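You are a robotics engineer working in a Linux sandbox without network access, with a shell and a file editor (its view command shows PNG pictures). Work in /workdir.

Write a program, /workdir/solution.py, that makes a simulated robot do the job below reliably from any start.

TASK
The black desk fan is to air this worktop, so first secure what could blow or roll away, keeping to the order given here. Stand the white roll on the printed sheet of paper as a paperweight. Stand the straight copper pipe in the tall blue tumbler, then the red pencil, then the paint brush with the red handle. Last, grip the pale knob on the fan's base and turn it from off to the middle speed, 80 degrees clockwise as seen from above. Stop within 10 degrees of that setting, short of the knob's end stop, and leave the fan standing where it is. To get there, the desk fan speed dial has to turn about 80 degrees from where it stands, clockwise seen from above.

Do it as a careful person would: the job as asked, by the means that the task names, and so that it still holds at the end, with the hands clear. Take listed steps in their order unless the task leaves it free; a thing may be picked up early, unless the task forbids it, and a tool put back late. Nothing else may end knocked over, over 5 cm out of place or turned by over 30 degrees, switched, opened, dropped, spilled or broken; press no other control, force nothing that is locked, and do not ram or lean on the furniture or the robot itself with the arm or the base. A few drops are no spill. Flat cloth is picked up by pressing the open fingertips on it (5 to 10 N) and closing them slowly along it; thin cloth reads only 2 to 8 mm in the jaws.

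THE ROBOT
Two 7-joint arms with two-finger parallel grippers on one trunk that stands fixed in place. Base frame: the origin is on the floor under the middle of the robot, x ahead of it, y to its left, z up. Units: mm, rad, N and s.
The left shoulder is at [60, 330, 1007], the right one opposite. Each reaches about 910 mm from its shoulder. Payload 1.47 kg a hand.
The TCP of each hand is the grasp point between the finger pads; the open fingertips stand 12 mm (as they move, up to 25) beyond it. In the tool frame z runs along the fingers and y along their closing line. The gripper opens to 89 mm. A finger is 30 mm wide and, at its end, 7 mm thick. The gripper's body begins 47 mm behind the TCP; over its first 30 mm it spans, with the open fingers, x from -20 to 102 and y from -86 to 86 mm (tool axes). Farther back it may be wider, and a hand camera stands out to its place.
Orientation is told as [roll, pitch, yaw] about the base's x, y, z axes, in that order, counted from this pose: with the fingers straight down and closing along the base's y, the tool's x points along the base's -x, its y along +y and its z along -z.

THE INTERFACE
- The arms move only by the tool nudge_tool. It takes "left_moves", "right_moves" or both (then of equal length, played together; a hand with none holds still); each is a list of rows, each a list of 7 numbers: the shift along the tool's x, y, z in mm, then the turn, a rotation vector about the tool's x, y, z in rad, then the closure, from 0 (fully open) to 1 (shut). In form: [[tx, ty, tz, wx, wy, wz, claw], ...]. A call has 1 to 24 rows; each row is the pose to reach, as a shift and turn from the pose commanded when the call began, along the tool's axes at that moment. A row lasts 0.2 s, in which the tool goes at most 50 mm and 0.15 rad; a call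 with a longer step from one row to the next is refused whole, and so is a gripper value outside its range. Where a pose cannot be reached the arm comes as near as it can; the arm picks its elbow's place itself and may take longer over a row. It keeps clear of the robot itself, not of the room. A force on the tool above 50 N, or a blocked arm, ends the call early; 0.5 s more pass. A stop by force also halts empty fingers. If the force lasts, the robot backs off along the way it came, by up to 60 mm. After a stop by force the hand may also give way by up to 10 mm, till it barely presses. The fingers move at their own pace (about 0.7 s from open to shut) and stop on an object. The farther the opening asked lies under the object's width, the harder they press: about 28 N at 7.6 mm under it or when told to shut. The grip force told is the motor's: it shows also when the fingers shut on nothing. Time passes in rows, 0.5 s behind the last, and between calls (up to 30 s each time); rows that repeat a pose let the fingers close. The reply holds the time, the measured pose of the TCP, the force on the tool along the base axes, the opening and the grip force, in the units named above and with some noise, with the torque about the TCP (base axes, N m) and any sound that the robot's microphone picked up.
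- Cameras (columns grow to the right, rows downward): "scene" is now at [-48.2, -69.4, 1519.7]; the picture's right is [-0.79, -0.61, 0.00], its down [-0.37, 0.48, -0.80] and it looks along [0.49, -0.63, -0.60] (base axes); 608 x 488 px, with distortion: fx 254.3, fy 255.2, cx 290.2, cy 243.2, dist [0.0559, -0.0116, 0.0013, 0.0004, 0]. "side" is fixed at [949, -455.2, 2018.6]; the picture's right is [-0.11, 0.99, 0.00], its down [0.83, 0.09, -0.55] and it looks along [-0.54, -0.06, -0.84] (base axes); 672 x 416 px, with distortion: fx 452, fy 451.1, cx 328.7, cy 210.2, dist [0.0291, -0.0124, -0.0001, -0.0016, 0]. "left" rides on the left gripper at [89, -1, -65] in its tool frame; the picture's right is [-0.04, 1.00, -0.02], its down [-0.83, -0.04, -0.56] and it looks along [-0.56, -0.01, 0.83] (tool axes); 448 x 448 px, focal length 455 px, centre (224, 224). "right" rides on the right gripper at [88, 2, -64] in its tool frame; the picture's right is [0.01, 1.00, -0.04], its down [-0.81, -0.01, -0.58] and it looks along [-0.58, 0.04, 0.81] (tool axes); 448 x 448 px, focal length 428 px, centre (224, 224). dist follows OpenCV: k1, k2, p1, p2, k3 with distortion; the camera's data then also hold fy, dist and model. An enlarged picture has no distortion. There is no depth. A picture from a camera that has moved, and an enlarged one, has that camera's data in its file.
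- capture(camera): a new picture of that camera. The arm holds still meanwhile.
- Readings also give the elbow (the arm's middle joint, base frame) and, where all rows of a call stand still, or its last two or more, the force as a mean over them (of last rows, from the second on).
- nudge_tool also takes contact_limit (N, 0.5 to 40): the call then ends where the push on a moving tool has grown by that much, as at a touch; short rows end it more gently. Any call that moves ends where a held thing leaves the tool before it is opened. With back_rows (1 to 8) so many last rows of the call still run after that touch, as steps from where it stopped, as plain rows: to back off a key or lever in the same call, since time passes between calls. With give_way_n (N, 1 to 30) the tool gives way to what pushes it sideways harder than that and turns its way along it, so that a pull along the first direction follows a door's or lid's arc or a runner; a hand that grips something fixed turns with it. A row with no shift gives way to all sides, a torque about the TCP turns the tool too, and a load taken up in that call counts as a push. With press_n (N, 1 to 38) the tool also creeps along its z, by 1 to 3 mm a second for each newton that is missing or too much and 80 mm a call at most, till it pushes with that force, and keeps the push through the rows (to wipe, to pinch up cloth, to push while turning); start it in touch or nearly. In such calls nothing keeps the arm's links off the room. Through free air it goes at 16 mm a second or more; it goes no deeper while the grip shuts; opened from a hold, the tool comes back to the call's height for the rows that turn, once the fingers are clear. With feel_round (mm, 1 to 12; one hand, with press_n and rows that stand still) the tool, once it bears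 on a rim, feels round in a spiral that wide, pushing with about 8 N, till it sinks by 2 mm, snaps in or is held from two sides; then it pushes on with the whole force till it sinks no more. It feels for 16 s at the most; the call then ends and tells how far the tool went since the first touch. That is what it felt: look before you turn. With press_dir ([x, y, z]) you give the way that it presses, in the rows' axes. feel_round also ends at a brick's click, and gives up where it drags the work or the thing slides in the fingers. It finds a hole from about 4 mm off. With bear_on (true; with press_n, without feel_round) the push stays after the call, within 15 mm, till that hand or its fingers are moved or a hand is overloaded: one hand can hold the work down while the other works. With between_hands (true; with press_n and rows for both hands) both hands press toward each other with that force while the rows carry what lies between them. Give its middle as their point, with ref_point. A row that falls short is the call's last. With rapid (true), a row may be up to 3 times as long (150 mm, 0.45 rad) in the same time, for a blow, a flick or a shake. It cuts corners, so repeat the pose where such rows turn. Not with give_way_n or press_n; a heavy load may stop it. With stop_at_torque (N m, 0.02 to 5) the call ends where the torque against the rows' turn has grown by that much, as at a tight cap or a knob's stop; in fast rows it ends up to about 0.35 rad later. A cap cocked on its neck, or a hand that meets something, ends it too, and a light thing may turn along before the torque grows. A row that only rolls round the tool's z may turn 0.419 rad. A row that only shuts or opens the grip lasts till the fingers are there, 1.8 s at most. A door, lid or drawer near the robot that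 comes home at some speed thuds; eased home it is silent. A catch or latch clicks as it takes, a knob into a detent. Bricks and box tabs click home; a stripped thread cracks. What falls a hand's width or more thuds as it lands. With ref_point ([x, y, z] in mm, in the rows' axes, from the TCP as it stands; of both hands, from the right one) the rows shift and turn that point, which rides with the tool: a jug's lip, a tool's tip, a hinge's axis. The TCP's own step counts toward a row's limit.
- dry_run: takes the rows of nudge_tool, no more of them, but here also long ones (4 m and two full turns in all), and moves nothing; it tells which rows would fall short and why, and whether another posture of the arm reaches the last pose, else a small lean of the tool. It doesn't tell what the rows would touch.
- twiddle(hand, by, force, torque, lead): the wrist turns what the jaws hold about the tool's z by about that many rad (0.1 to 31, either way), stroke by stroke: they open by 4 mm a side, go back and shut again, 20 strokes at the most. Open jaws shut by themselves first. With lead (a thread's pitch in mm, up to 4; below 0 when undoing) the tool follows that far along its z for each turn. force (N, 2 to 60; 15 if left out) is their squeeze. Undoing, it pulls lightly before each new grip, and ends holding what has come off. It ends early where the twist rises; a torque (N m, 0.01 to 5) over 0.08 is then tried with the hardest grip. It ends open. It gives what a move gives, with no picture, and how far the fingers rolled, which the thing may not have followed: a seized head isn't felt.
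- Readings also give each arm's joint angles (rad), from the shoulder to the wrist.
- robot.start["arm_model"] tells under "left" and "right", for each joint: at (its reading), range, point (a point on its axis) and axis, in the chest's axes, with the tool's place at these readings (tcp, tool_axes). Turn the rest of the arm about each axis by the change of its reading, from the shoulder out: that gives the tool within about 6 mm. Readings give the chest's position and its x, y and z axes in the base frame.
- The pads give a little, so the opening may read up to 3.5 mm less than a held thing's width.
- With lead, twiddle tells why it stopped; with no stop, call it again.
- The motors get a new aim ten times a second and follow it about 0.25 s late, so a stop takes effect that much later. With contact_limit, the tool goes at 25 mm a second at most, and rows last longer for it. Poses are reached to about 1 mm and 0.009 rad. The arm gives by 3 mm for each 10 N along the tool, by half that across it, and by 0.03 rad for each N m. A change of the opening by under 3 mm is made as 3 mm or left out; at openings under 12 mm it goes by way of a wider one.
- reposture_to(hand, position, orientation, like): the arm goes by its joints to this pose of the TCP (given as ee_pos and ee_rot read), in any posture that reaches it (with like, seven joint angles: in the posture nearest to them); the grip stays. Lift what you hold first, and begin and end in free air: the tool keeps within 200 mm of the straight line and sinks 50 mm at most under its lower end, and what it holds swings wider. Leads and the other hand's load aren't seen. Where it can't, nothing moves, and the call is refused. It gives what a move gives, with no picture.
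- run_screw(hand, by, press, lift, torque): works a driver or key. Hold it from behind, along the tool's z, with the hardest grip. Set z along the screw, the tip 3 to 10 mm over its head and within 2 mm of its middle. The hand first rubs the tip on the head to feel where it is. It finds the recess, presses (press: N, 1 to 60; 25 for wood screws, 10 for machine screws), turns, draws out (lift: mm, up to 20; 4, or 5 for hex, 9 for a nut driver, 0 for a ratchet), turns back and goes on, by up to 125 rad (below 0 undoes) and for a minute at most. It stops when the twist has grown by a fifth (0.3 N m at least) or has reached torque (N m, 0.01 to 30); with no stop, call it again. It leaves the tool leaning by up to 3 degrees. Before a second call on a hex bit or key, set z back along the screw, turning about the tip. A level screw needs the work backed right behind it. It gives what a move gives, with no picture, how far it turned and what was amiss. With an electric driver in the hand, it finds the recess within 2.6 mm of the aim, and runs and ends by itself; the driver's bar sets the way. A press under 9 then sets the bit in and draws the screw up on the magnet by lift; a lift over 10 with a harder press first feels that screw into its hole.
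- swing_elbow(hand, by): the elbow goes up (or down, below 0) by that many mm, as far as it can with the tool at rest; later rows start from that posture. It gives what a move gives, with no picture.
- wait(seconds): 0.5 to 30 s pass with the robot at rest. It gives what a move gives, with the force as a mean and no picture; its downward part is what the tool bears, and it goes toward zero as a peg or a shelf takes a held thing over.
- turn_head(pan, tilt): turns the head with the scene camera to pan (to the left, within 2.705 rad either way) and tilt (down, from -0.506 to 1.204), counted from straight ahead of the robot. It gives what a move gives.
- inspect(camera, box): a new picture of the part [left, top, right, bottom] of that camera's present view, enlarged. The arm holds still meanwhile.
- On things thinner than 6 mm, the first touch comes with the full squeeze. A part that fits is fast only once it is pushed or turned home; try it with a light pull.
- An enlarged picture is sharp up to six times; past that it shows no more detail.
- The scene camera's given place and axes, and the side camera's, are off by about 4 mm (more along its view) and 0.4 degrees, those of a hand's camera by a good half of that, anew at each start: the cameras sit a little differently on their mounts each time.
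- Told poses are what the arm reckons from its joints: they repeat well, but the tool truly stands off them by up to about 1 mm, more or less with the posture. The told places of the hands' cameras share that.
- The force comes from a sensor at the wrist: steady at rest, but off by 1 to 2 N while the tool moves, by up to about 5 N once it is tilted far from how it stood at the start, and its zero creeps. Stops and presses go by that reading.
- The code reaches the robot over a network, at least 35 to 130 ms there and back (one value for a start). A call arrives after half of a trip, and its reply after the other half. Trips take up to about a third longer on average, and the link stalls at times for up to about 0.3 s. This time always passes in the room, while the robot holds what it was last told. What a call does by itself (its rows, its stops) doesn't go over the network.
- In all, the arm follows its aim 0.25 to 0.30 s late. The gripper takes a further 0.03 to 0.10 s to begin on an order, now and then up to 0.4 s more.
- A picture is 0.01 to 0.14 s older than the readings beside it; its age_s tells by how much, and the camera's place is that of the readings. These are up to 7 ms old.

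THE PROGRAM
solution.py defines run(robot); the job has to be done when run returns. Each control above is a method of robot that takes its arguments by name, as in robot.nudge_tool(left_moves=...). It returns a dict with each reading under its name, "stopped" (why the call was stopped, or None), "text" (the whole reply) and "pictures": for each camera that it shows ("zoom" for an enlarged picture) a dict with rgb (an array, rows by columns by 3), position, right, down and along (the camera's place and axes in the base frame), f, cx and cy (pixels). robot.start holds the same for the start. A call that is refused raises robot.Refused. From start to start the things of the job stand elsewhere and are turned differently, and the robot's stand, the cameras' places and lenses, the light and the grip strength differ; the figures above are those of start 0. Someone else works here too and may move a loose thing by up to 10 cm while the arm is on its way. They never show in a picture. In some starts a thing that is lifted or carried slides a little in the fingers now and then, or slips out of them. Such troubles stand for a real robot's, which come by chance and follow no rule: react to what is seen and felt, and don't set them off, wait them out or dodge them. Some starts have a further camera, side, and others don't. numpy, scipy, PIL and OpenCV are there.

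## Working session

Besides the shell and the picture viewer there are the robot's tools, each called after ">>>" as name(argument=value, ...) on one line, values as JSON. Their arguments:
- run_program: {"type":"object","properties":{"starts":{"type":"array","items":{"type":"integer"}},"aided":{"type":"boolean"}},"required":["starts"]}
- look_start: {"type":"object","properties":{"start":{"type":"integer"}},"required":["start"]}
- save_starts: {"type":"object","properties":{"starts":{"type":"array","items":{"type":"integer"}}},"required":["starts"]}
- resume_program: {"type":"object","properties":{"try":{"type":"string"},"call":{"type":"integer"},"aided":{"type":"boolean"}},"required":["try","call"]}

Start 0 reads:
t: 0.0
left_ee_pos: [319.4, -29.7, 1243.1]
left_ee_rot: [0.0, 0.0, 0.002]
left_force: [0.0, 0.0, 0.0]
left_moment: [0.0, 0.0, 0.0]
left_finger_gap: 88.7
left_grip_force: 0.0
left_joint angles: [0.951, 0.079, -0.007, 1.127, 0.0, 1.936, -2.194]
left_elbow: [104.0, 269.1, 1295.1]
right_ee_pos: [217.3, -325.8, 1317.9]
right_ee_rot: [0.002, -0.003, 0.002]
right_force: [0.0, 0.0, 0.0]
right_moment: [0.0, 0.0, 0.0]
right_finger_gap: 88.7
right_grip_force: 0.1
right_joint angles: [-1.216, -0.731, 0.305, 1.403, 0.314, 2.421, 2.393]
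right_elbow: [20.0, -175.9, 1258.1]
chest position: [-0.1, 0.0, 1007.1]
chest axes: [[1.0, 0.0, 0.0], [0.0, 1.0, 0.0], [0.0, 0.0, 1.0]]
head pan, tilt: [-0.911, 0.649]
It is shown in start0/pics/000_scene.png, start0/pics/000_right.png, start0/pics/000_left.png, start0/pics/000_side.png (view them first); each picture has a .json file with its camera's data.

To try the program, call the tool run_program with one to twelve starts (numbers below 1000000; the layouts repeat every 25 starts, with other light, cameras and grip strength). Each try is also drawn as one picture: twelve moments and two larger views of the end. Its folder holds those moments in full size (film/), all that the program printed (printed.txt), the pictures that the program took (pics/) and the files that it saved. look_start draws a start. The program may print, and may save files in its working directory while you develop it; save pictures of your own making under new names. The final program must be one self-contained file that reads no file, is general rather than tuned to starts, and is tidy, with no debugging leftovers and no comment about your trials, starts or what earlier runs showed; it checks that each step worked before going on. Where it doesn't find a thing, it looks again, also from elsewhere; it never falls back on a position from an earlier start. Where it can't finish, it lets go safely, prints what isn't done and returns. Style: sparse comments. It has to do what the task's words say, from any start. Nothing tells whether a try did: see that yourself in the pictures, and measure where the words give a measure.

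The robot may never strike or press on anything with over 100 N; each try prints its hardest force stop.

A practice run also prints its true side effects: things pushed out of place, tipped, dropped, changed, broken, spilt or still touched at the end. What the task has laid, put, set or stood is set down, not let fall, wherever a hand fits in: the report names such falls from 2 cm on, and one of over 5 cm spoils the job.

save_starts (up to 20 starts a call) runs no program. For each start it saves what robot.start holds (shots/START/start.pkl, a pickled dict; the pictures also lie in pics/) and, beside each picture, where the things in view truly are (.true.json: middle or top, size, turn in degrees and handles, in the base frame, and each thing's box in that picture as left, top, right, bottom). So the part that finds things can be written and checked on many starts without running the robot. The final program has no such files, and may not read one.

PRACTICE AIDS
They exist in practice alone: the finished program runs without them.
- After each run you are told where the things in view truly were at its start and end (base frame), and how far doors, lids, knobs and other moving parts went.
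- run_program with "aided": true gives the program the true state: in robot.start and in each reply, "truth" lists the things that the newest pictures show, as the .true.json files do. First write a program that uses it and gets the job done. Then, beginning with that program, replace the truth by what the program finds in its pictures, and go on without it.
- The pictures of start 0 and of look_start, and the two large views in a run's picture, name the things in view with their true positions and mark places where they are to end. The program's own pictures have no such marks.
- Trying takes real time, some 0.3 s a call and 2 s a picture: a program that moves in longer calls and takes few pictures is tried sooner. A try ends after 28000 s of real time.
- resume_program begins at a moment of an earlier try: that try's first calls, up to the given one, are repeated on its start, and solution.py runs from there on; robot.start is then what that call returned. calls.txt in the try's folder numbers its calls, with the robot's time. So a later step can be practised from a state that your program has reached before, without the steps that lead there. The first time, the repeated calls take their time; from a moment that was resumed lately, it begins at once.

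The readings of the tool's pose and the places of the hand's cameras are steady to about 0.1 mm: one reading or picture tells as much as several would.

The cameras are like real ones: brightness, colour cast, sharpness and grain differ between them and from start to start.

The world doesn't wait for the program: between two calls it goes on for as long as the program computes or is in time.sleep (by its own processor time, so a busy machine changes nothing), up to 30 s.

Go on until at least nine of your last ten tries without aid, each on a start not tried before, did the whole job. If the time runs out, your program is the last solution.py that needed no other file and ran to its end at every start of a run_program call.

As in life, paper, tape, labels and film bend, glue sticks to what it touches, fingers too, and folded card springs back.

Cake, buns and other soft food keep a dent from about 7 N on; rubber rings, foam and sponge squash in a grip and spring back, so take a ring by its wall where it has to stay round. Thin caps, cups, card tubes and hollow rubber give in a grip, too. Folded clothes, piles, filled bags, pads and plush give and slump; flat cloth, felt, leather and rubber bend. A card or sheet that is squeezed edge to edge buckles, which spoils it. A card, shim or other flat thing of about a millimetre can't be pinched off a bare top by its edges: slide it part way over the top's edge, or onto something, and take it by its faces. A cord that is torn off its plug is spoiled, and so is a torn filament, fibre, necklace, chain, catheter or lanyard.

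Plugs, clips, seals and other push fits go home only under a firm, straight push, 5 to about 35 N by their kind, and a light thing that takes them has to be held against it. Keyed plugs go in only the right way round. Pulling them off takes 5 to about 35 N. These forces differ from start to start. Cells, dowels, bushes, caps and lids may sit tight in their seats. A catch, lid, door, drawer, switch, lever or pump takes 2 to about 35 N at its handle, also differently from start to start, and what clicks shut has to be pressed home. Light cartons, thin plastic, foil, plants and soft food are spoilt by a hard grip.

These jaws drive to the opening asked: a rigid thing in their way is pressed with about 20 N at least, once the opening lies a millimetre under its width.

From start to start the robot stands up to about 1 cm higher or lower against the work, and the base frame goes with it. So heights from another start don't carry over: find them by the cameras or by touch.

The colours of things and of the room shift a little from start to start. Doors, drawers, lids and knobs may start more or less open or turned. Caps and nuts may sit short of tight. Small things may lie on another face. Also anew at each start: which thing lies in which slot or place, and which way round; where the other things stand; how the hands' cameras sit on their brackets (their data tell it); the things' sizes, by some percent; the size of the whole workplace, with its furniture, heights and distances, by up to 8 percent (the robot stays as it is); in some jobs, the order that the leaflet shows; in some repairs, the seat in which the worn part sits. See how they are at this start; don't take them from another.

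```bash
cd /workdir; ls -laR . | head -50; cat start0/pics/*.json; nproc; free -g; python3 -c "import cv2, scipy, numpy; print(cv2.__version__, scipy.__version__, numpy.__version__)"; pip list 2>/dev/null
```

```text
.:
total 16
drwxr-xr-x  4 agent agent 4096 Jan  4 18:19 .
drwxr-xr-x 22 root  root  4096 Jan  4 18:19 ..
drwxr-xr-x  2 agent agent 4096 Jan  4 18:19 pics
drwxr-xr-x  3 agent agent 4096 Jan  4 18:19 start0

./pics:
total 8
drwxr-xr-x 2 agent agent 4096 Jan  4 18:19 .
drwxr-xr-x 4 agent agent 4096 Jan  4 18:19 ..

./start0:
total 12
drwxr-xr-x 3 agent agent 4096 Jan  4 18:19 .
drwxr-xr-x 4 agent agent 4096 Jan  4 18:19 ..
drwxr-xr-x 2 agent agent 4096 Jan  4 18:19 pics

./start0/pics:
total 1324
drwxr-xr-x 2 agent agent   4096 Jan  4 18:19 .
drwxr-xr-x 3 agent agent   4096 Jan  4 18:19 ..
-rw-r--r-- 1 agent agent    197 Jan  1  1970 000_left.json
-rw-r--r-- 1 agent agent 232569 Jan  1  1970 000_left.png
-rw-r--r-- 1 agent agent    198 Jan  1  1970 000_right.json
-rw-r--r-- 1 agent agent 294479 Jan  1  1970 000_right.png
-rw-r--r-- 1 agent agent    275 Jan  1  1970 000_scene.json
-rw-r--r-- 1 agent agent 369891 Jan  1  1970 000_scene.png
-rw-r--r-- 1 agent agent    277 Jan  1  1970 000_side.json
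-rw-r--r-- 1 agent agent 428692 Jan  1  1970 000_side.png
{"position": [230.4, -30.6, 1308.1], "right": [0.0369, 0.9992, 0.0175], "down": [0.8259, -0.0403, 0.5623], "along": [0.5625, -0.0062, -0.8267], "f": 455.4, "cx": 224.0, "cy": 224.0, "age_s": 0.033}{"position": [130.8, -323.9, 1381.2], "right": [-0.0132, 0.9992, 0.0376], "down": [0.8125, -0.0113, 0.5828], "along": [0.5828, 0.0383, -0.8117], "f": 427.9, "cx": 224.0, "cy": 224.0, "age_s": 0.044}{"position": [-48.2, -69.4, 1519.7], "right": [-0.7902, -0.6129, 0.0], "down": [-0.3706, 0.4778, -0.7965], "along": [0.4881, -0.6294, -0.6047], "f": 254.3, "cx": 290.2, "cy": 243.2, "fy": 255.2, "dist": [0.0559, -0.0116, 0.0013, 0.0004, 0], "model": "radial", "age_s": 0.037}{"position": [949.0, -455.2, 2018.6], "right": [-0.1066, 0.9943, 0.0], "down": [0.8327, 0.0893, -0.5464], "along": [-0.5433, -0.0582, -0.8375], "f": 452.0, "cx": 328.7, "cy": 210.2, "fy": 451.1, "dist": [0.0291, -0.0124, -0.0001, -0.0016, 0], "model": "radial", "age_s": 0.128}2
               total        used        free      shared  buff/cache   available
Mem:               3           0           3           0           0           3
Swap:              0           0           0
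4.12.0 1.16.1 2.3.5
```

View /workdir/start0/pics/000_scene.png

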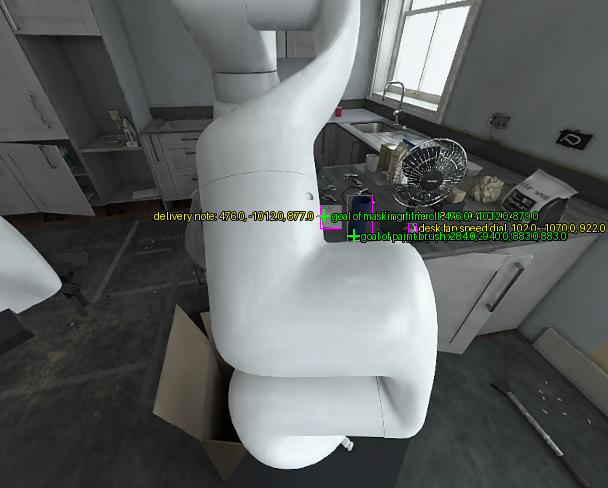

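View /workdir/start0/pics/000_right.png

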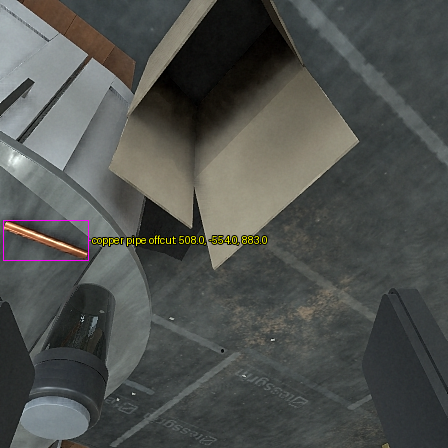

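View /workdir/start0/pics/000_left.png

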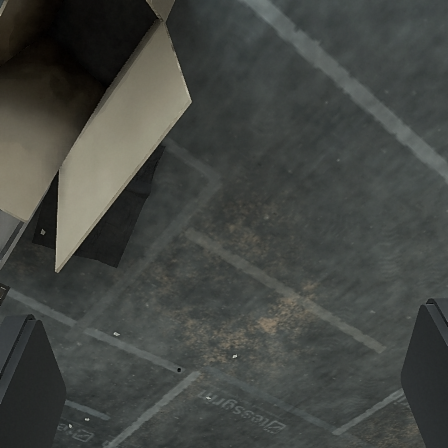

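View /workdir/start0/pics/000_side.png

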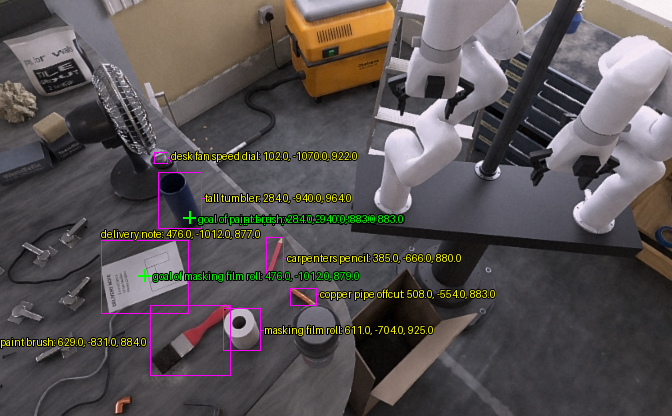

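>>> save_starts(starts=[0,1,2,3,4,5,6,7,8,9,10,11,12,13,14,15,16,17,18,19])

```text
shots/0: start.pkl, pics/000_scene.true.json, pics/000_right.true.json, pics/000_left.true.json, pics/000_side.true.json
shots/1: start.pkl, pics/000_scene.true.json, pics/000_right.true.json, pics/000_left.true.json, pics/000_side.true.json
shots/2: start.pkl, pics/000_scene.true.json, pics/000_right.true.json, pics/000_left.true.json, pics/000_side.true.json
shots/3: start.pkl, pics/000_scene.true.json, pics/000_right.true.json, pics/000_left.true.json, pics/000_side.true.json
shots/4: start.pkl, pics/000_scene.true.json, pics/000_right.true.json, pics/000_left.true.json, pics/000_side.true.json
shots/5: start.pkl, pics/000_scene.true.json, pics/000_right.true.json, pics/000_left.true.json, pics/000_side.true.json
shots/6: start.pkl, pics/000_scene.true.json, pics/000_right.true.json, pics/000_left.true.json, pics/000_side.true.json
shots/7: start.pkl, pics/000_scene.true.json, pics/000_right.true.json, pics/000_left.true.json, pics/000_side.true.json
shots/8: start.pkl, pics/000_scene.true.json, pics/000_right.true.json, pics/000_left.true.json, pics/000_side.true.json
shots/9: start.pkl, pics/000_scene.true.json, pics/000_right.true.json, pics/000_left.true.json, pics/000_side.true.json
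shots/10: start.pkl, pics/000_scene.true.json, pics/000_right.true.json, pics/000_left.true.json, pics/000_side.true.json
shots/11: start.pkl, pics/000_scene.true.json, pics/000_right.true.json, pics/000_left.true.json, pics/000_side.true.json
shots/12: start.pkl, pics/000_scene.true.json, pics/000_right.true.json, pics/000_left.true.json, pics/000_side.true.json
shots/13: start.pkl, pics/000_scene.true.json, pics/000_right.true.json, pics/000_left.true.json, pics/000_side.true.json
shots/14: start.pkl, pics/000_scene.true.json, pics/000_right.true.json, pics/000_left.true.json, pics/000_side.true.json
shots/15: start.pkl, pics/000_scene.true.json, pics/000_right.true.json, pics/000_left.true.json, pics/000_side.true.json
shots/16: start.pkl, pics/000_scene.true.json, pics/000_right.true.json, pics/000_left.true.json, pics/000_side.true.json
shots/17: start.pkl, pics/000_scene.true.json, pics/000_right.true.json, pics/000_left.true.json, pics/000_side.true.json
shots/18: start.pkl, pics/000_scene.true.json, pics/000_right.true.json, pics/000_left.true.json, pics/000_side.true.json
shots/19: start.pkl, pics/000_scene.true.json, pics/000_right.true.json, pics/000_left.true.json, pics/000_side.true.json
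```

```bash
cd /workdir; ls shots/0 shots/0/pics; cat shots/0/pics/000_side.true.json; echo; cat shots/0/pics/000_scene.true.json; python3 -c "
import pickle
d=pickle.load(open('shots/0/start.pkl','rb'))
for k,v in d.items():
    if k=='pictures':
        for c,p in v.items(): print(c,{a:(b if a!='rgb' else b.shape) for a,b in p.items()})
    else: print(k,repr(v))
"
```

```text
shots/0:
pics
start.pkl

shots/0/pics:
000_left.json
000_left.png
000_left.true.json
000_right.json
000_right.png
000_right.true.json
000_scene.json
000_scene.png
000_scene.true.json
000_side.json
000_side.png
000_side.true.json
{"time_s": 0.0, "things": [{"name": "masking film roll", "centre": [611.0, -704.0, 925.0], "size": [72.0, 72.0, 97.0], "yaw": 55.0, "tilt": 0, "foot_top_z": [876.0, 973.0], "box": [223, 308, 260, 350]}, {"name": "delivery note", "centre": [476.0, -1012.0, 877.0], "corners": [[464.0, -1137.0, 877.0], [590.0, -1065.0, 876.0], [488.0, -888.0, 876.0], [363.0, -959.0, 876.0]], "top_z": 877.0, "own_corners": [[488.0, -888.0, 876.0], [363.0, -959.0, 876.0], [464.0, -1137.0, 877.0], [590.0, -1065.0, 876.0]], "lies_open": 1.0, "box": [101, 240, 188, 313]}, {"name": "copper pipe offcut", "centre": [508.0, -554.0, 883.0], "size": [117.0, 12.0, 14.0], "yaw": 60.0, "tilt": 0, "foot_top_z": [876.0, 890.0], "box": [290, 288, 316, 305]}, {"name": "tall tumbler", "centre": [284.0, -940.0, 964.0], "size": [72.0, 70.0, 176.0], "yaw": -14.0, "tilt": 0, "foot_top_z": [876.0, 1052.0], "box": [158, 172, 201, 228]}, {"name": "carpenters pencil", "centre": [385.0, -666.0, 880.0], "size": [123.0, 13.0, 7.0], "yaw": 172.0, "tilt": 0, "foot_top_z": [876.0, 883.0], "box": [266, 237, 283, 277]}, {"name": "paint brush", "centre": [629.0, -831.0, 884.0], "size": [215.0, 50.0, 16.0], "yaw": -39.0, "tilt":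 0, "foot_top_z": [876.0, 893.0], "handles": [[581.0, -791.0, 884.0]], "box": [150, 305, 230, 375]}, {"name": "desk fan speed dial", "centre": [102.0, -1070.0, 922.0], "handles": [[102.0, -1070.0, 921.0]], "moves": "turns", "axis": [0.0, 0.0, -1.0], "pivot": [102.0, -1070.0, 911.0], "now": 0.0, "shut_open": [0.0, 120.0], "box": [154, 152, 167, 163]}]}
{"time_s": 0.0, "things": [{"name": "masking film roll", "centre": [611.0, -704.0, 925.0], "size": [72.0, 72.0, 97.0], "yaw": 55.0, "tilt": 0, "foot_top_z": [876.0, 973.0]}, {"name": "delivery note", "centre": [476.0, -1012.0, 877.0], "corners": [[464.0, -1137.0, 877.0], [590.0, -1065.0, 876.0], [488.0, -888.0, 876.0], [363.0, -959.0, 876.0]], "top_z": 877.0, "own_corners": [[488.0, -888.0, 876.0], [363.0, -959.0, 876.0], [464.0, -1137.0, 877.0], [590.0, -1065.0, 876.0]], "lies_open": 1.0, "box": [320, 205, 341, 228]}, {"name": "copper pipe offcut", "centre": [508.0, -554.0, 883.0], "size": [117.0, 12.0, 14.0], "yaw": 60.0, "tilt": 0, "foot_top_z": [876.0, 890.0]}, {"name": "tall tumbler", "centre": [284.0, -940.0, 964.0], "size": [72.0, 70.0, 176.0], "yaw": -14.0, "tilt": 0, "foot_top_z": [876.0, 1052.0], "box": [347, 195, 372, 241]}, {"name": "carpenters pencil", "centre": [385.0, -666.0, 880.0], "size": [123.0, 13.0, 7.0], "yaw": 172.0, "tilt": 0, "foot_top_z": [876.0, 883.0]}, {"name": "paint brush", "centre": [629.0, -831.0, 884.0], "size": [215.0, 50.0, 16.0], "yaw": -39.0, "tilt": 0, "foot_top_z": [876.0, 893.0], "handles": [[581.0, -791.0, 884.0]]}, {"name": "desk fan speed dial", "centre": [102.0, -1070.0, 922.0], "handles": [[102.0, -1070.0, 921.0]], "moves": "turns", "axis": [0.0, 0.0, -1.0], "pivot": [102.0, -1070.0, 911.0], "now": 0.0, "shut_open": [0.0, 120.0], "box": [408, 223, 416, 233]}]}stopped None
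text 't: 0.0\nleft_ee_pos: [319.4, -29.7, 1243.1]\nleft_ee_rot: [0.0, 0.0, 0.002]\nleft_force: [0.0, 0.0, 0.0]\nleft_moment: [0.0, 0.0, 0.0]\nleft_finger_gap: 88.7\nleft_grip_force: 0.0\nleft_joint angles: [0.951, 0.079, -0.007, 1.127, 0.0, 1.936, -2.194]\nleft_elbow: [104.0, 269.1, 1295.1]\nright_ee_pos: [217.3, -325.8, 1317.9]\nright_ee_rot: [0.002, -0.003, 0.002]\nright_force: [0.0, 0.0, 0.0]\nright_moment: [0.0, 0.0, 0.0]\nright_finger_gap: 88.7\nright_grip_force: 0.1\nright_joint angles: [-1.216, -0.731, 0.305, 1.403, 0.314, 2.421, 2.393]\nright_elbow: [20.0, -175.9, 1258.1]\nchest position: [-0.1, 0.0, 1007.1]\nchest axes: [[1.0, 0.0, 0.0], [0.0, 1.0, 0.0], [0.0, 0.0, 1.0]]\nhead pan, tilt: [-0.911, 0.649]'
t 0.0
left_ee_pos [319.4, -29.7, 1243.1]
left_ee_rot [0.0, 0.0, 0.002]
left_force [0.0, 0.0, 0.0]
left_moment [0.0, 0.0, 0.0]
left_finger_gap 88.7
left_grip_force 0.0
left_joint angles [0.951, 0.079, -0.007, 1.127, 0.0, 1.936, -2.194]
left_elbow [104.0, 269.1, 1295.1]
right_ee_pos [217.3, -325.8, 1317.9]
right_ee_rot [0.002, -0.003, 0.002]
right_force [0.0, 0.0, 0.0]
right_moment [0.0, 0.0, 0.0]
right_finger_gap 88.7
right_grip_force 0.1
right_joint angles [-1.216, -0.731, 0.305, 1.403, 0.314, 2.421, 2.393]
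right_elbow [20.0, -175.9, 1258.1]
chest position [-0.1, 0.0, 1007.1]
chest axes [[1.0, 0.0, 0.0], [0.0, 1.0, 0.0], [0.0, 0.0, 1.0]]
head pan, tilt [-0.911, 0.649]
scene {'position': array([ -48.2,  -69.4, 1519.7]), 'right': array([-0.7902, -0.6129,  0.    ]), 'down': array([-0.3706,  0.4778, -0.7965]), 'along': array([ 0.4881, -0.6294, -0.6047]), 'f': 254.3, 'cx': 290.2, 'cy': 243.2, 'fy': 255.2, 'dist': array([ 0.0559, -0.0116,  0.0013,  0.0004,  0.    ]), 'model': 'radial', 'age_s': 0.037, 'rgb': (488, 608, 3)}
right {'position': array([ 130.8, -323.9, 1381.2]), 'right': array([-0.0132,  0.9992,  0.0376]), 'down': array([ 0.8125, -0.0113,  0.5828]), 'along': array([ 0.5828,  0.0383, -0.8117]), 'f': 427.9, 'cx': 224.0, 'cy': 224.0, 'age_s': 0.044, 'rgb': (448, 448, 3)}
left {'position': array([ 230.4,  -30.6, 1308.1]), 'right': array([0.0369, 0.9992, 0.0175]), 'down': array([ 0.8259, -0.0403,  0.5623]), 'along': array([ 0.5625, -0.0062, -0.8267]), 'f': 455.4, 'cx': 224.0, 'cy': 224.0, 'age_s': 0.033, 'rgb': (448, 448, 3)}
side {'position': array([ 949. , -455.2, 2018.6]), 'right': array([-0.1066,  0.9943,  0.    ]), 'down': array([ 0.8327,  0.0893, -0.5464]), 'along': array([-0.5433, -0.0582, -0.8375]), 'f': 452.0, 'cx': 328.7, 'cy': 210.2, 'fy': 451.1, 'dist': array([ 0.0291, -0.0124, -0.0001, -0.0016,  0.    ]), 'model': 'radial', 'age_s': 0.128, 'rgb': (416, 672, 3)}
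arm_model {'left': {'at': [0.95208, 0.07767, -0.00611, 1.12818, 0.0007, 1.93522, -2.19423], 'range': [[-3.05433, 3.05433], [-2.02458, 2.05949], [-3.05433, 3.05433], [-0.05236, 3.15905], [-3.05433, 3.05433], [-1.65806, 3.10669], [-3.05433, 3.05433]], 'point': [[60.0, 330.0, 0.0], [60.0, 330.0, 0.0], [73.2, 311.5, 292.1], [103.8, 269.0, 288.0], [274.7, 31.9, 482.6], [274.7, 31.9, 482.6], [319.2, -29.8, 385.7]], 'axis': [[0.0, 0.0, -1.0], [0.8146, 0.58, 0.0], [-0.045, 0.0633, -0.997], [0.8111, 0.5849, 0.0005], [-0.5463, 0.7578, -0.3568], [0.8112, 0.5847, -0.0002], [-0.0001, 0.0005, 1.0]], 'slides': [False, False, False, False, False, False, False], 'tcp': [319.2, -29.9, 235.9], 'tool_axes': [[-1.0, -0.0012, -0.0001], [-0.0012, 1.0, -0.0005], [0.0001, -0.0005, -1.0]]}, 'right': {'at': [-1.21667, -0.73164, 0.30578, 1.40324, 0.31486, 2.42042, 2.39337], 'range': [[-3.05433, 3.05433], [-2.02458, 2.05949], [-3.05433, 3.05433], [-0.05236, 3.15905], [-3.05433, 3.05433], [-1.65806, 3.10669], [-3.05433, 3.05433]], 'point': [[60.0, -330.0, 0.0], [60.0, -330.0, 0.0], [-7.9, -146.4, 218.0], [19.9, -175.9, 251.5], [160.6, -274.5, 557.7], [160.6, -274.5, 557.7], [216.7, -325.9, 460.9]], 'axis': [[0.0, 0.0, 1.0], [0.938, 0.3467, 0.0], [-0.2316, 0.6266, 0.7441], [0.8168, 0.5408, -0.2011], [0.4824, -0.4488, 0.7522], [0.6786, 0.7345, 0.003], [0.0034, 0.001, -1.0]], 'slides': [False, False, False, False, False, False, False], 'tcp': [217.2, -325.8, 311.1], 'tool_axes': [[-1.0, -0.0023, -0.0034], [-0.0023, 1.0, 0.001], [0.0034, 0.001, -1.0]]}}
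```

>>> save_starts(starts=[20,21,22,23,24,25,26,27,28,29,30,31,32,33,34,50,75,100,1001,5002])

```text
shots/20: start.pkl, pics/000_scene.true.json, pics/000_right.true.json, pics/000_left.true.json, pics/000_side.true.json
shots/21: start.pkl, pics/000_scene.true.json, pics/000_right.true.json, pics/000_left.true.json, pics/000_side.true.json
shots/22: start.pkl, pics/000_scene.true.json, pics/000_right.true.json, pics/000_left.true.json, pics/000_side.true.json
shots/23: start.pkl, pics/000_scene.true.json, pics/000_right.true.json, pics/000_left.true.json, pics/000_side.true.json
shots/24: start.pkl, pics/000_scene.true.json, pics/000_right.true.json, pics/000_left.true.json, pics/000_side.true.json
shots/25: start.pkl, pics/000_scene.true.json, pics/000_right.true.json, pics/000_left.true.json, pics/000_side.true.json
shots/26: start.pkl, pics/000_scene.true.json, pics/000_right.true.json, pics/000_left.true.json, pics/000_side.true.json
shots/27: start.pkl, pics/000_scene.true.json, pics/000_right.true.json, pics/000_left.true.json, pics/000_side.true.json
shots/28: start.pkl, pics/000_scene.true.json, pics/000_right.true.json, pics/000_left.true.json, pics/000_side.true.json
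shots/29: start.pkl, pics/000_scene.true.json, pics/000_right.true.json, pics/000_left.true.json, pics/000_side.true.json
shots/30: start.pkl, pics/000_scene.true.json, pics/000_right.true.json, pics/000_left.true.json, pics/000_side.true.json
shots/31: start.pkl, pics/000_scene.true.json, pics/000_right.true.json, pics/000_left.true.json, pics/000_side.true.json
shots/32: start.pkl, pics/000_scene.true.json, pics/000_right.true.json, pics/000_left.true.json, pics/000_side.true.json
shots/33: start.pkl, pics/000_scene.true.json, pics/000_right.true.json, pics/000_left.true.json, pics/000_side.true.json
shots/34: start.pkl, pics/000_scene.true.json, pics/000_right.true.json, pics/000_left.true.json, pics/000_side.true.json
shots/50: start.pkl, pics/000_scene.true.json, pics/000_right.true.json, pics/000_left.true.json, pics/000_side.true.json
shots/75: start.pkl, pics/000_scene.true.json, pics/000_right.true.json, pics/000_left.true.json, pics/000_side.true.json
shots/100: start.pkl, pics/000_scene.true.json, pics/000_right.true.json, pics/000_left.true.json, pics/000_side.true.json
shots/1001: start.pkl, pics/000_scene.true.json, pics/000_right.true.json, pics/000_left.true.json, pics/000_side.true.json
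shots/5002: start.pkl, pics/000_scene.true.json, pics/000_right.true.json, pics/000_left.true.json, pics/000_side.true.json
```

```bash
cd /workdir; mkdir -p dev; cat > dev/summ.py <<'E'
import pickle,json,glob,os,numpy as np
ss=sorted(int(s) for s in os.listdir('shots'))
for s in ss:
    d=pickle.load(open(f'shots/{s}/start.pkl','rb'))
    T={}
    for f in glob.glob(f'shots/{s}/pics/*.true.json'):
        for t in json.load(open(f))['things']: T[t['name']]=t
    print(s,list(d['pictures']),d['right_ee_pos'],d['right_ee_rot'],d['left_ee_pos'],d['head pan, tilt'],d['chest position'])
    for n,t in T.items(): print('    ',n,t['centre'],t.get('size',''),t.get('yaw',''),t.get('tilt',''),t.get('foot_top_z',''),t.get('now',''),t.get('shut_open',''))
E
python3 dev/summ.py | head -220
```

```text
0 ['scene', 'right', 'left', 'side'] [217.3, -325.8, 1317.9] [0.002, -0.003, 0.002] [319.4, -29.7, 1243.1] [-0.911, 0.649] [-0.1, 0.0, 1007.1]
     masking film roll [611.0, -704.0, 925.0] [72.0, 72.0, 97.0] 55.0 0 [876.0, 973.0]  
     delivery note [476.0, -1012.0, 877.0]      
     copper pipe offcut [508.0, -554.0, 883.0] [117.0, 12.0, 14.0] 60.0 0 [876.0, 890.0]  
     tall tumbler [284.0, -940.0, 964.0] [72.0, 70.0, 176.0] -14.0 0 [876.0, 1052.0]  
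     carpenters pencil [385.0, -666.0, 880.0] [123.0, 13.0, 7.0] 172.0 0 [876.0, 883.0]  
     paint brush [629.0, -831.0, 884.0] [215.0, 50.0, 16.0] -39.0 0 [876.0, 893.0]  
     desk fan speed dial [102.0, -1070.0, 922.0]     0.0 [0.0, 120.0]
1 ['scene', 'right', 'left', 'side'] [326.9, -330.3, 1229.5] [0.0, 0.0, 0.0] [269.6, 377.0, 1311.1] [0.578, 0.773] [0.1, -0.0, 1007.1]
     masking film roll [593.0, 777.0, 983.0] [74.0, 74.0, 99.0] 106.0 0 [933.0, 1033.0]  
     delivery note [783.0, 496.0, 934.0]      
     copper pipe offcut [311.0, 577.0, 941.0] [125.0, 12.0, 15.0] -156.0 0 [933.0, 948.0]  
     tall tumbler [563.0, 253.0, 1027.0] [77.0, 75.0, 187.0] -137.0 0 [933.0, 1120.0]  
     carpenters pencil [450.0, 435.0, 937.0] [131.0, 13.0, 7.0] 83.0 0 [933.0, 940.0]  
     paint brush [609.0, 646.0, 942.0] [228.0, 53.0, 17.0] -136.0 0 [933.0, 951.0]  
     desk fan speed dial [811.0, 71.0, 982.0]     0.0 [0.0, 120.0]
     drink shaker lid [291.0, 736.0, 1142.0] [120.0, 117.0, 64.0] -138.0 0 [1110.0, 1174.0]  
2 ['scene', 'right', 'left', 'side'] [327.8, -330.0, 1229.6] [0.002, -0.002, 0.0] [152.8, 608.4, 1332.3] [0.691, 0.646] [0.1, 0.0, 1006.8]
     masking film roll [423.0, 774.0, 1000.0] [75.0, 75.0, 102.0] -128.0 0 [950.0, 1051.0]  
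     delivery note [734.0, 540.0, 950.0]      
     copper pipe offcut [477.0, 468.0, 957.0] [127.0, 13.0, 15.0] -21.0 0 [950.0, 965.0]  
     tall tumbler [300.0, 536.0, 1045.0] [78.0, 76.0, 190.0] -173.0 0 [950.0, 1140.0]  
     carpenters pencil [573.0, 563.0, 953.0] [133.0, 14.0, 7.0] 38.0 0 [950.0, 957.0]  
     paint brush [534.0, 752.0, 958.0] [233.0, 54.0, 18.0] 36.0 0 [950.0, 967.0]  
     desk fan speed dial [769.0, 140.0, 1000.0]     0.0 [0.0, 120.0]
     drink shaker lid [273.0, 798.0, 1163.0] [123.0, 120.0, 66.0] 169.0 0 [1130.0, 1195.0]  
     drink shaker [273.0, 798.0, 1040.0] [110.0, 107.0, 180.0] 169.0 0 [950.0, 1130.0]  
3 ['scene', 'right', 'left', 'side'] [362.0, -149.3, 1224.3] [0.002, 0.0, 0.0] [285.2, 518.6, 1312.2] [-0.051, 0.822] [-0.1, -0.0, 1006.8]
     masking film roll [827.0, 254.0, 907.0] [69.0, 69.0, 94.0] 51.0 0 [860.0, 954.0]  
     delivery note [808.0, -92.0, 860.0]      
     copper pipe offcut [570.0, 186.0, 867.0] [115.0, 12.0, 14.0] 5.0 0 [860.0, 874.0]  
     tall tumbler [537.0, 96.0, 946.0] [71.0, 69.0, 173.0] -163.0 0 [860.0, 1033.0]  
     carpenters pencil [488.0, -63.0, 863.0] [121.0, 12.0, 7.0] 150.0 0 [860.0, 867.0]  
     paint brush [780.0, 118.0, 868.0] [212.0, 49.0, 16.0] -178.0 0 [860.0, 876.0]  
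     desk fan speed dial [567.0, -385.0, 905.0]     0.0 [0.0, 120.0]
     desk fan vanes [594.0, -381.0, 1115.0]     0.0 [0.0, 180.0]
     desk fan [634.0, -374.0, 1052.0] [258.0, 212.0, 384.0] -81.0 0 [860.0, 1243.0]  
4 ['scene', 'right', 'left', 'side'] [270.5, -284.2, 1242.0] [0.0, 0.002, -0.004] [344.4, 402.5, 1234.2] [-0.464, 0.674] [0.1, -0.1, 1007.0]
     masking film roll [871.0, -252.0, 882.0] [65.0, 65.0, 88.0] 5.0 0 [838.0, 926.0]  
     delivery note [875.0, -578.0, 838.0]      
     copper pipe offcut [652.0, -345.0, 844.0] [112.0, 11.0, 13.0] -63.0 0 [838.0, 851.0]  
     tall tumbler [674.0, -633.0, 921.0] [69.0, 67.0, 167.0] 89.0 0 [838.0, 1005.0]  
     carpenters pencil [601.0, -456.0, 841.0] [117.0, 12.0, 7.0] -109.0 0 [838.0, 844.0]  
     paint brush [890.0, -358.0, 845.0] [205.0, 48.0, 15.0] 171.0 0 [838.0, 853.0]  
     desk fan speed dial [602.0, -852.0, 882.0]     0.0 [0.0, 120.0]
5 ['scene', 'right', 'left', 'side'] [317.3, 43.9, 1239.0] [0.0, 0.0, 0.0] [152.3, 608.7, 1239.4] [0.717, 0.55] [-0.1, -0.0, 1007.0]
     masking film roll [710.0, 886.0, 922.0] [69.0, 69.0, 93.0] 78.0 0 [875.0, 968.0]  
     delivery note [766.0, 554.0, 875.0]      
     copper pipe offcut [535.0, 650.0, 882.0] [115.0, 12.0, 14.0] -68.0 0 [875.0, 889.0]  
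     tall tumbler [543.0, 513.0, 962.0] [71.0, 69.0, 173.0] -176.0 0 [875.0, 1048.0]  
     carpenters pencil [442.0, 690.0, 878.0] [121.0, 13.0, 7.0] 129.0 0 [875.0, 882.0]  
     paint brush [728.0, 763.0, 883.0] [212.0, 49.0, 16.0] -175.0 0 [875.0, 891.0]  
     desk fan speed dial [563.0, 217.0, 921.0]     0.0 [0.0, 120.0]
     desk fan vanes [585.0, 234.0, 1130.0]     0.0 [0.0, 180.0]
     desk fan [617.0, 258.0, 1067.0] [258.0, 212.0, 384.0] -52.0 0 [875.0, 1259.0]  
6 ['scene', 'right', 'left', 'side'] [152.5, -608.4, 1298.3] [0.0, 0.0, 0.0] [326.9, 330.8, 1229.5] [-1.131, 0.81] [-0.1, -0.0, 1006.9]
     masking film roll [692.0, -635.0, 970.0] [72.0, 72.0, 97.0] -61.0 0 [922.0, 1019.0]  
     delivery note [447.0, -887.0, 922.0]      
     copper pipe offcut [396.0, -577.0, 929.0] [124.0, 12.0, 15.0] -53.0 0 [922.0, 937.0]  
     tall tumbler [260.0, -686.0, 1015.0] [76.0, 74.0, 185.0] 4.0 0 [922.0, 1107.0]  
     carpenters pencil [428.0, -453.0, 926.0] [130.0, 13.0, 7.0] 6.0 0 [922.0, 929.0]  
     paint brush [603.0, -694.0, 931.0] [227.0, 53.0, 17.0] -43.0 0 [922.0, 939.0]  
     desk fan speed dial [95.0, -872.0, 971.0]     0.0 [0.0, 120.0]
     desk fan vanes [94.0, -902.0, 1195.0]     0.0 [0.0, 180.0]
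     desk fan [92.0, -944.0, 1127.0] [276.0, 227.0, 411.0] 177.0 0 [922.0, 1333.0]  
7 ['scene', 'right', 'left', 'side'] [314.4, 60.0, 1226.5] [0.0, 0.0, 0.0] [389.7, 441.4, 1257.2] [0.778, 0.813] [0.1, -0.2, 1007.0]
     masking film roll [745.0, 867.0, 878.0] [63.0, 63.0, 86.0] 150.0 0 [835.0, 920.0]  
     delivery note [768.0, 580.0, 835.0]      
     copper pipe offcut [459.0, 867.0, 842.0] [111.0, 11.0, 13.0] 100.0 0 [835.0, 848.0]  
     tall tumbler [464.0, 697.0, 918.0] [68.0, 67.0, 166.0] -174.0 0 [835.0, 1001.0]  
     carpenters pencil [526.0, 577.0, 838.0] [116.0, 12.0, 6.0] 1.0 0 [835.0, 841.0]  
     paint brush [740.0, 784.0, 843.0] [203.0, 47.0, 15.0] -180.0 0 [835.0, 850.0]  
     desk fan speed dial [544.0, 266.0, 879.0]     0.0 [0.0, 120.0]
     desk fan vanes [569.0, 274.0, 1079.0]     0.0 [0.0, 180.0]
     desk fan [605.0, 285.0, 1019.0] [247.0, 203.0, 368.0] -73.0 0 [835.0, 1203.0]  
8 ['scene', 'right', 'left', 'side'] [320.5, 12.4, 1266.9] [0.0, 0.002, -0.002] [153.0, 608.7, 1267.9] [0.754, 0.567] [0.1, 0.2, 1007.0]
     masking film roll [768.0, 848.0, 944.0] [70.0, 70.0, 95.0] -151.0 0 [897.0, 992.0]  
     delivery note [778.0, 519.0, 897.0]      
     copper pipe offcut [674.0, 634.0, 904.0] [120.0, 12.0, 14.0] 11.0 0 [897.0, 911.0]  
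     tall tumbler [540.0, 832.0, 987.0] [74.0, 72.0, 180.0] -95.0 0 [897.0, 1077.0]  
     carpenters pencil [477.0, 877.0, 900.0] [126.0, 13.0, 7.0] 87.0 0 [897.0, 904.0]  
     paint brush [740.0, 739.0, 905.0] [220.0, 51.0, 17.0] -176.0 0 [897.0, 913.0]  
     desk fan speed dial [539.0, 193.0, 944.0]     0.0 [0.0, 120.0]
     desk fan vanes [565.0, 204.0, 1162.0]     0.0 [0.0, 180.0]
     desk fan [604.0, 220.0, 1096.0] [268.0, 220.0, 399.0] -68.0 0 [897.0, 1296.0]  
9 ['scene', 'right', 'left', 'side'] [314.7, 57.9, 1202.5] [0.0, 0.0, 0.0] [335.5, 461.0, 1273.8] [0.476, 0.798] [0.1, 0.0, 1007.1]
     masking film roll [677.0, 874.0, 889.0] [65.0, 65.0, 88.0] -172.0 0 [845.0, 933.0]  
     delivery note [743.0, 532.0, 845.0]      
     copper pipe offcut [531.0, 691.0, 851.0] [111.0, 11.0, 13.0] -166.0 0 [845.0, 858.0]  
     tall tumbler [432.0, 645.0, 928.0] [69.0, 67.0, 167.0] -8.0 0 [845.0, 1012.0]  
     carpenters pencil [490.0, 776.0, 848.0] [117.0, 12.0, 6.0] 166.0 0 [845.0, 851.0]  
     paint brush [699.0, 751.0, 852.0] [204.0, 47.0, 15.0] 149.0 0 [845.0, 860.0]  
     desk fan speed dial [527.0, 199.0, 889.0]     0.0 [0.0, 120.0]
     desk fan vanes [548.0, 215.0, 1091.0]     0.0 [0.0, 180.0]
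     desk fan [579.0, 238.0, 1030.0] [249.0, 204.0, 370.0] -52.0 0 [845.0, 1215.0]  
10 ['scene', 'right', 'left', 'side'] [326.9, -329.7, 1229.7] [0.0, 0.0, 0.002] [151.9, 608.7, 1323.2] [0.593, 0.799] [0.0, 0.1, 1006.9]
     masking film roll [507.0, 798.0, 992.0] [72.0, 72.0, 98.0] -46.0 0 [943.0, 1041.0]  
     delivery note [713.0, 507.0, 944.0]      
     copper pipe offcut [285.0, 579.0, 951.0] [127.0, 13.0, 15.0] 61.0 0 [943.0, 959.0]  
     tall tumbler [440.0, 396.0, 1038.0] [78.0, 76.0, 190.0] 162.0 0 [943.0, 1133.0]  
     carpenters pencil [284.0, 446.0, 947.0] [133.0, 14.0, 7.0] 141.0 0 [943.0, 951.0]  
     paint brush [546.0, 669.0, 952.0] [232.0, 54.0, 18.0] -139.0 0 [943.0, 961.0]  
     desk fan speed dial [701.0, 107.0, 993.0]     0.0 [0.0, 120.0]
     drink shaker lid [323.0, 759.0, 1141.0] [114.0, 111.0, 61.0] 136.0 0 [1110.0, 1171.0]  
     drink shaker [323.0, 759.0, 1027.0] [102.0, 99.0, 167.0] 136.0 0 [943.0, 1110.0]  
11 ['scene', 'right', 'left', 'side'] [309.6, -82.6, 1321.3] [0.002, 0.001, 0.0] [248.3, 555.3, 1297.1] [0.222, 0.574] [-0.0, -0.1, 1006.9]
     masking film roll [814.0, 394.0, 969.0] [71.0, 71.0, 96.0] 17.0 0 [921.0, 1018.0]  
     delivery note [807.0, 38.0, 922.0]      
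     copper pipe offcut [512.0, 296.0, 929.0] [123.0, 12.0, 15.0] 49.0 0 [921.0, 936.0]  
     tall tumbler [489.0, 6.0, 1014.0] [76.0, 74.0, 185.0] 34.0 0 [921.0, 1106.0]  
     carpenters pencil [484.0, 100.0, 925.0] [129.0, 13.0, 7.0] 4.0 0 [921.0, 928.0]  
     paint brush [813.0, 277.0, 930.0] [226.0, 52.0, 17.0] -168.0 0 [921.0, 938.0]  
     desk fan speed dial [574.0, -238.0, 970.0]     0.0 [0.0, 120.0]
     desk fan vanes [600.0, -253.0, 1193.0]     0.0 [0.0, 180.0]
12 ['scene', 'right', 'left', 'side'] [320.0, 11.0, 1214.5] [0.0, 0.0, 0.0] [152.2, 609.0, 1251.8] [0.709, 0.834] [-0.0, 0.2, 1007.1]
     masking film roll [673.0, 822.0, 900.0] [67.0, 67.0, 90.0] -172.0 0 [854.0, 945.0]  
     delivery note [742.0, 478.0, 855.0]      
     copper pipe offcut [522.0, 657.0, 861.0] [113.0, 11.0, 14.0] 44.0 0 [854.0, 868.0]  
     tall tumbler [536.0, 536.0, 939.0] [70.0, 68.0, 169.0] -132.0 0 [854.0, 1024.0]  
     carpenters pencil [445.0, 558.0, 858.0] [118.0, 12.0, 7.0] -84.0 0 [854.0, 861.0]  
     paint brush [772.0, 711.0, 862.0] [207.0, 48.0, 16.0] -6.0 0 [854.0, 870.0]  
     desk fan speed dial [552.0, 138.0, 899.0]     0.0 [0.0, 120.0]
     desk fan vanes [569.0, 159.0, 1104.0]     0.0 [0.0, 180.0]
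     desk fan [593.0, 190.0, 1042.0] [252.0, 207.0, 375.0] -39.0 0 [854.0, 1230.0]  
13 ['scene', 'right', 'left', 'side'] [152.2, -608.9, 1289.1] [0.0, 0.0, 0.0] [318.4, -35.7, 1246.6] [-0.963, 0.6] [-0.0, -0.1, 1006.9]
     masking film roll [753.0, -810.0, 906.0] [71.0, 71.0, 96.0] 93.0 0 [858.0, 954.0]  
     delivery note [387.0, -833.0, 858.0]      
     copper pipe offcut [703.0, -666.0, 865.0] [113.0, 11.0, 14.0] 88.0 0 [858.0, 872.0]  
     tall tumbler [427.0, -666.0, 943.0] [70.0, 68.0, 170.0] 36.0 0 [858.0, 1028.0]  
     carpenters pencil [616.0, -629.0, 861.0] [119.0, 12.0, 7.0] -55.0 0 [858.0, 865.0]  
     paint brush [638.0, -901.0, 866.0] [208.0, 48.0, 16.0] -99.0 0 [858.0, 874.0]  
     desk fan speed dial [76.0, -578.0, 903.0]     0.0 [0.0, 120.0]
     desk fan vanes [86.0, -603.0, 1108.0]     0.0 [0.0, 180.0]
     desk fan [101.0, -640.0, 1046.0] [253.0, 208.0, 377.0] -159.0 0 [858.0, 1235.0]  
14 ['scene', 'right', 'left', 'side'] [266.1, -177.7, 1303.4] [-0.001, 0.002, 0.002] [301.4, 497.4, 1304.2] [-0.185, 0.803] [0.1, -0.0, 1006.9]
     masking film roll [810.0, 182.0, 977.0] [74.0, 74.0, 100.0] 90.0 0 [927.0, 1027.0]  
     delivery note [827.0, -141.0, 927.0]      
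     copper pipe offcut [644.0, 107.0, 935.0] [124.0, 12.0, 15.0] 66.0 0 [927.0, 942.0]  
     tall tumbler [615.0, -250.0, 1020.0] [76.0, 75.0, 186.0] -158.0 0 [927.0, 1113.0]  
     carpenters pencil [490.0, 124.0, 931.0] [130.0, 13.0, 7.0] -66.0 0 [927.0, 934.0]  
     paint brush [820.0, 87.0, 936.0] [227.0, 53.0, 17.0] 177.0 0 [927.0, 944.0]  
     desk fan speed dial [545.0, -444.0, 976.0]     0.0 [0.0, 120.0]
     desk fan vanes [575.0, -443.0, 1201.0]     0.0 [0.0, 180.0]
15 ['scene', 'right', 'left', 'side'] [175.2, -268.0, 1322.5] [0.0, 0.0, 0.0] [327.4, 329.9, 1322.6] [-0.794, 0.436] [0.0, -0.2, 1006.8]
     masking film roll [820.0, -562.0, 995.0] [74.0, 74.0, 101.0] 151.0 0 [945.0, 1045.0]  
     delivery note [545.0, -804.0, 945.0]      
     copper pipe offcut [619.0, -292.0, 952.0] [125.0, 12.0, 15.0] 11.0 0 [945.0, 960.0]  
     tall tumbler [490.0, -507.0, 1038.0] [77.0, 75.0, 187.0] -65.0 0 [945.0, 1132.0]  
     carpenters pencil [403.0, -562.0, 948.0] [131.0, 14.0, 7.0] -54.0 0 [945.0, 952.0]  
     paint brush [645.0, -614.0, 953.0] [229.0, 53.0, 17.0] -29.0 0 [945.0, 962.0]  
     desk fan speed dial [176.0, -800.0, 994.0]     0.0 [0.0, 120.0]
16 ['scene', 'right', 'left', 'side'] [327.1, -330.1, 1229.3] [0.0, 0.0, 0.0] [210.1, 242.1, 1334.5] [0.668, 0.579] [-0.3, -0.2, 1007.1]
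     masking film roll [401.0, 848.0, 1003.0] [73.0, 73.0, 99.0] -130.0 0 [954.0, 1053.0]  
     delivery note [631.0, 554.0, 954.0]      
     copper pipe offcut [364.0, 461.0, 962.0] [126.0, 13.0, 15.0] -5.0 0 [954.0, 969.0]  
     tall tumbler [528.0, 309.0, 1049.0] [78.0, 76.0, 189.0] -66.0 0 [954.0, 1143.0]  
     carpenters pencil [285.0, 379.0, 958.0] [132.0, 14.0, 7.0] 165.0 0 [954.0, 961.0]  
     paint brush [463.0, 766.0, 963.0] [231.0, 54.0, 18.0] 56.0 0 [954.0, 972.0]  
     desk fan speed dial [642.0, 178.0, 1004.0]     0.0 [0.0, 120.0]
17 ['scene', 'right', 'left', 'side'] [327.6, -330.4, 1229.2] [0.002, 0.0, 0.002] [152.6, 608.6, 1339.1] [0.658, 0.496] [0.1, -0.2, 1007.1]
     masking film roll [546.0, 822.0, 1010.0] [77.0, 77.0, 104.0] -51.0 0 [958.0, 1062.0]  
     delivery note [739.0, 513.0, 958.0]      
     copper pipe offcut [402.0, 548.0, 966.0] [127.0, 13.0, 15.0] 9.0 0 [958.0, 973.0]  
     tall tumbler [444.0, 445.0, 1053.0] [78.0, 76.0, 190.0] 126.0 0 [958.0, 1148.0]  
     carpenters pencil [561.0, 374.0, 962.0] [133.0, 14.0, 7.0] -127.0 0 [958.0, 965.0]  
     paint brush [569.0, 672.0, 967.0] [232.0, 54.0, 18.0] -138.0 0 [958.0, 976.0]  
     desk fan speed dial [740.0, 98.0, 1008.0]     0.0 [0.0, 120.0]
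     drink shaker lid [313.0, 831.0, 1162.0] [117.0, 115.0, 63.0] -138.0 0 [1131.0, 1194.0]  
     drink shaker [313.0, 831.0, 1044.0] [105.0, 103.0, 172.0] -138.0 0 [958.0, 1130.0]  
18 ['scene', 'right', 'left', 'side'] [317.4, 43.7, 1186.8] [0.0, 0.0, 0.0] [68.3, 730.5, 1217.6] [0.88, 0.606] [-0.1, -0.1, 1007.0]
     masking film roll [155.0, 915.0, 876.0] [70.0, 70.0, 94.0] -159.0 0 [829.0, 923.0]  
     delivery note [459.0, 956.0, 829.0]      
     copper pipe offcut [362.0, 667.0, 836.0] [111.0, 11.0, 13.0] 167.0 0 [829.0, 843.0]  
     tall tumbler [534.0, 656.0, 912.0] [68.0, 67.0, 167.0] 73.0 0 [829.0, 996.0]  
     carpenters pencil [262.0, 785.0, 832.0] [117.0, 12.0, 6.0] -8.0 0 [829.0, 836.0]  
     paint brush [256.0, 940.0, 837.0] [204.0, 47.0, 15.0] -91.0 0 [829.0, 845.0]  
     desk fan speed dial [736.0, 702.0, 873.0]     0.0 [0.0, 120.0]
     drink shaker lid [-8.0, 808.0, 1006.0] [102.0, 100.0, 55.0] -109.0 0 [979.0, 1034.0]  
     drink shaker [-8.0, 808.0, 904.0] [92.0, 89.0, 150.0] -109.0 0 [829.0, 979.0]  
19 ['scene', 'right', 'left', 'side'] [279.0, -156.6, 1316.0] [-0.001, 0.0, 0.002] [390.5, 555.1, 1215.1] [-0.223, 0.778] [-0.0, -0.1, 1007.0]
     masking film roll [819.0, 207.0, 900.0] [70.0, 70.0, 94.0] 81.0 0 [853.0, 947.0]  
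     delivery note [789.0, -135.0, 854.0]      
     copper pipe offcut [578.0, 63.0, 860.0] [114.0, 11.0, 14.0] 153.0 0 [853.0, 867.0]  
     tall tumbler [621.0, -21.0, 939.0] [70.0, 69.0, 171.0] -86.0 0 [853.0, 1024.0]  
     carpenters pencil [459.0, -76.0, 857.0] [120.0, 12.0, 7.0] -95.0 0 [853.0, 860.0]  
     paint brush [779.0, 106.0, 861.0] [209.0, 49.0, 16.0] -12.0 0 [853.0, 869.0]  
     desk fan speed dial [548.0, -467.0, 898.0]     0.0 [0.0, 120.0]
     drink shaker lid [636.0, 250.0, 1037.0] [106.0, 103.0, 56.0] 153.0 0 [1009.0, 1065.0]  
20 ['scene', 'right', 'left', 'side'] [327.0, -330.0, 1229.5] [0.002, 0.0, 0.0] [152.2, 609.1, 1344.9] [0.513, 0.644] [0.0, -0.1, 1006.9]
     masking film roll [548.0, 810.0, 1015.0] [78.0, 78.0, 105.0] -127.0 0 [962.0, 1067.0]  
     delivery note [756.0, 493.0, 962.0]      
     copper pipe offcut [243.0, 563.0, 970.0] [128.0, 13.0, 15.0] 111.0 0 [962.0, 977.0]  
     tall tumbler [578.0, 237.0, 1058.0] [79.0, 77.0, 192.0] -103.0 0 [962.0, 1154.0]  
     carpenters pencil [401.0, 364.0, 966.0] [134.0, 14.0, 7.0] -173.0 0 [962.0, 969.0]  
     paint brush [505.0, 666.0, 971.0] [235.0, 55.0, 18.0] 130.0 0 [962.0, 980.0]  
     desk fan speed dial [757.0, 64.0, 1012.0]     0.0 [0.0, 120.0]
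     drink shaker lid [316.0, 798.0, 1161.0] [115.0, 112.0, 61.0] -140.0 0 [1131.0, 1192.0]  
     drink shaker [316.0, 798.0, 1046.0] [103.0, 100.0, 168.0] -140.0 0 [962.0, 1130.0]  
21 ['scene', 'right', 'left', 'side'] [327.0, -329.8, 1229.4] [0.0, 0.0, 0.0] [182.4, 263.3, 1376.2] [0.531, 0.511] [-0.0, 0.0, 1007.1]
     masking film roll [560.0, 845.0, 1021.0] [76.0, 76.0, 103.0] 54.0 0 [969.0, 1072.0]  
     delivery note [727.0, 516.0, 969.0]      
     copper pipe offcut [237.0, 602.0, 977.0] [129.0, 13.0, 16.0] 153.0 0 [969.0, 985.0]  
     tall tumbler [512.0, 240.0, 1066.0] [80.0, 78.0, 193.0] 144.0 0 [969.0, 1162.0]  
     carpenters pencil [367.0, 448.0, 973.0] [135.0, 14.0, 8.0] 153.0 0 [969.0, 976.0]  
     paint brush [492.0, 625.0, 978.0] [236.0, 55.0, 18.0] -127.0 0 [969.0, 987.0]  
     desk fan speed dial [793.0, 72.0, 1020.0]     0.0 [0.0, 120.0]
22 ['scene', 'right', 'left', 'side'] [152.3, -608.9, 1275.9] [-0.002, 0.0, -0.002] [319.1, -28.2, 1275.6] [-1.152, 0.702] [0.1, -0.0, 1007.0]
     masking film roll [701.0, -878.0, 952.0] [70.0, 70.0, 95.0] -11.0 0 [905.0, 1000.0]  
     delivery note [422.0, -1048.0, 905.0]      
     copper pipe offcut [303.0, -845.0, 912.0] [120.0, 12.0, 14.0] 38.0 0 [905.0, 919.0]  
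     tall tumbler [162.0, -881.0, 995.0] [74.0, 72.0, 180.0] 134.0 0 [905.0, 1085.0]  
     carpenters pencil [420.0, -577.0, 908.0] [126.0, 13.0, 7.0] 106.0 0 [905.0, 912.0]  
     paint brush [545.0, -861.0, 913.0] [220.0, 51.0, 17.0] 135.0 0 [905.0, 921.0]  
     desk fan speed dial [11.0, -1135.0, 952.0]     0.0 [0.0, 120.0]
23 ['scene', 'right', 'left', 'side'] [299.2, -115.4, 1334.7] [0.0, 0.0, -0.002] [251.3, 552.9, 1335.3] [0.031, 0.794] [-0.0, -0.1, 1007.1]
     masking film roll [844.0, 366.0, 1004.0] [76.0, 76.0, 102.0] -64.0 0 [953.0, 1055.0]  
     delivery note [810.0, 21.0, 954.0]      
     copper pipe offcut [685.0, 170.0, 961.0] [127.0, 13.0, 15.0] 28.0 0 [953.0, 969.0]  
     tall tumbler [529.0, 50.0, 1049.0] [78.0, 76.0, 191.0] -46.0 0 [953.0, 1144.0]  
     carpenters pencil [545.0, 254.0, 957.0] [134.0, 14.0, 7.0] -134.0 0 [953.0, 961.0]  
```

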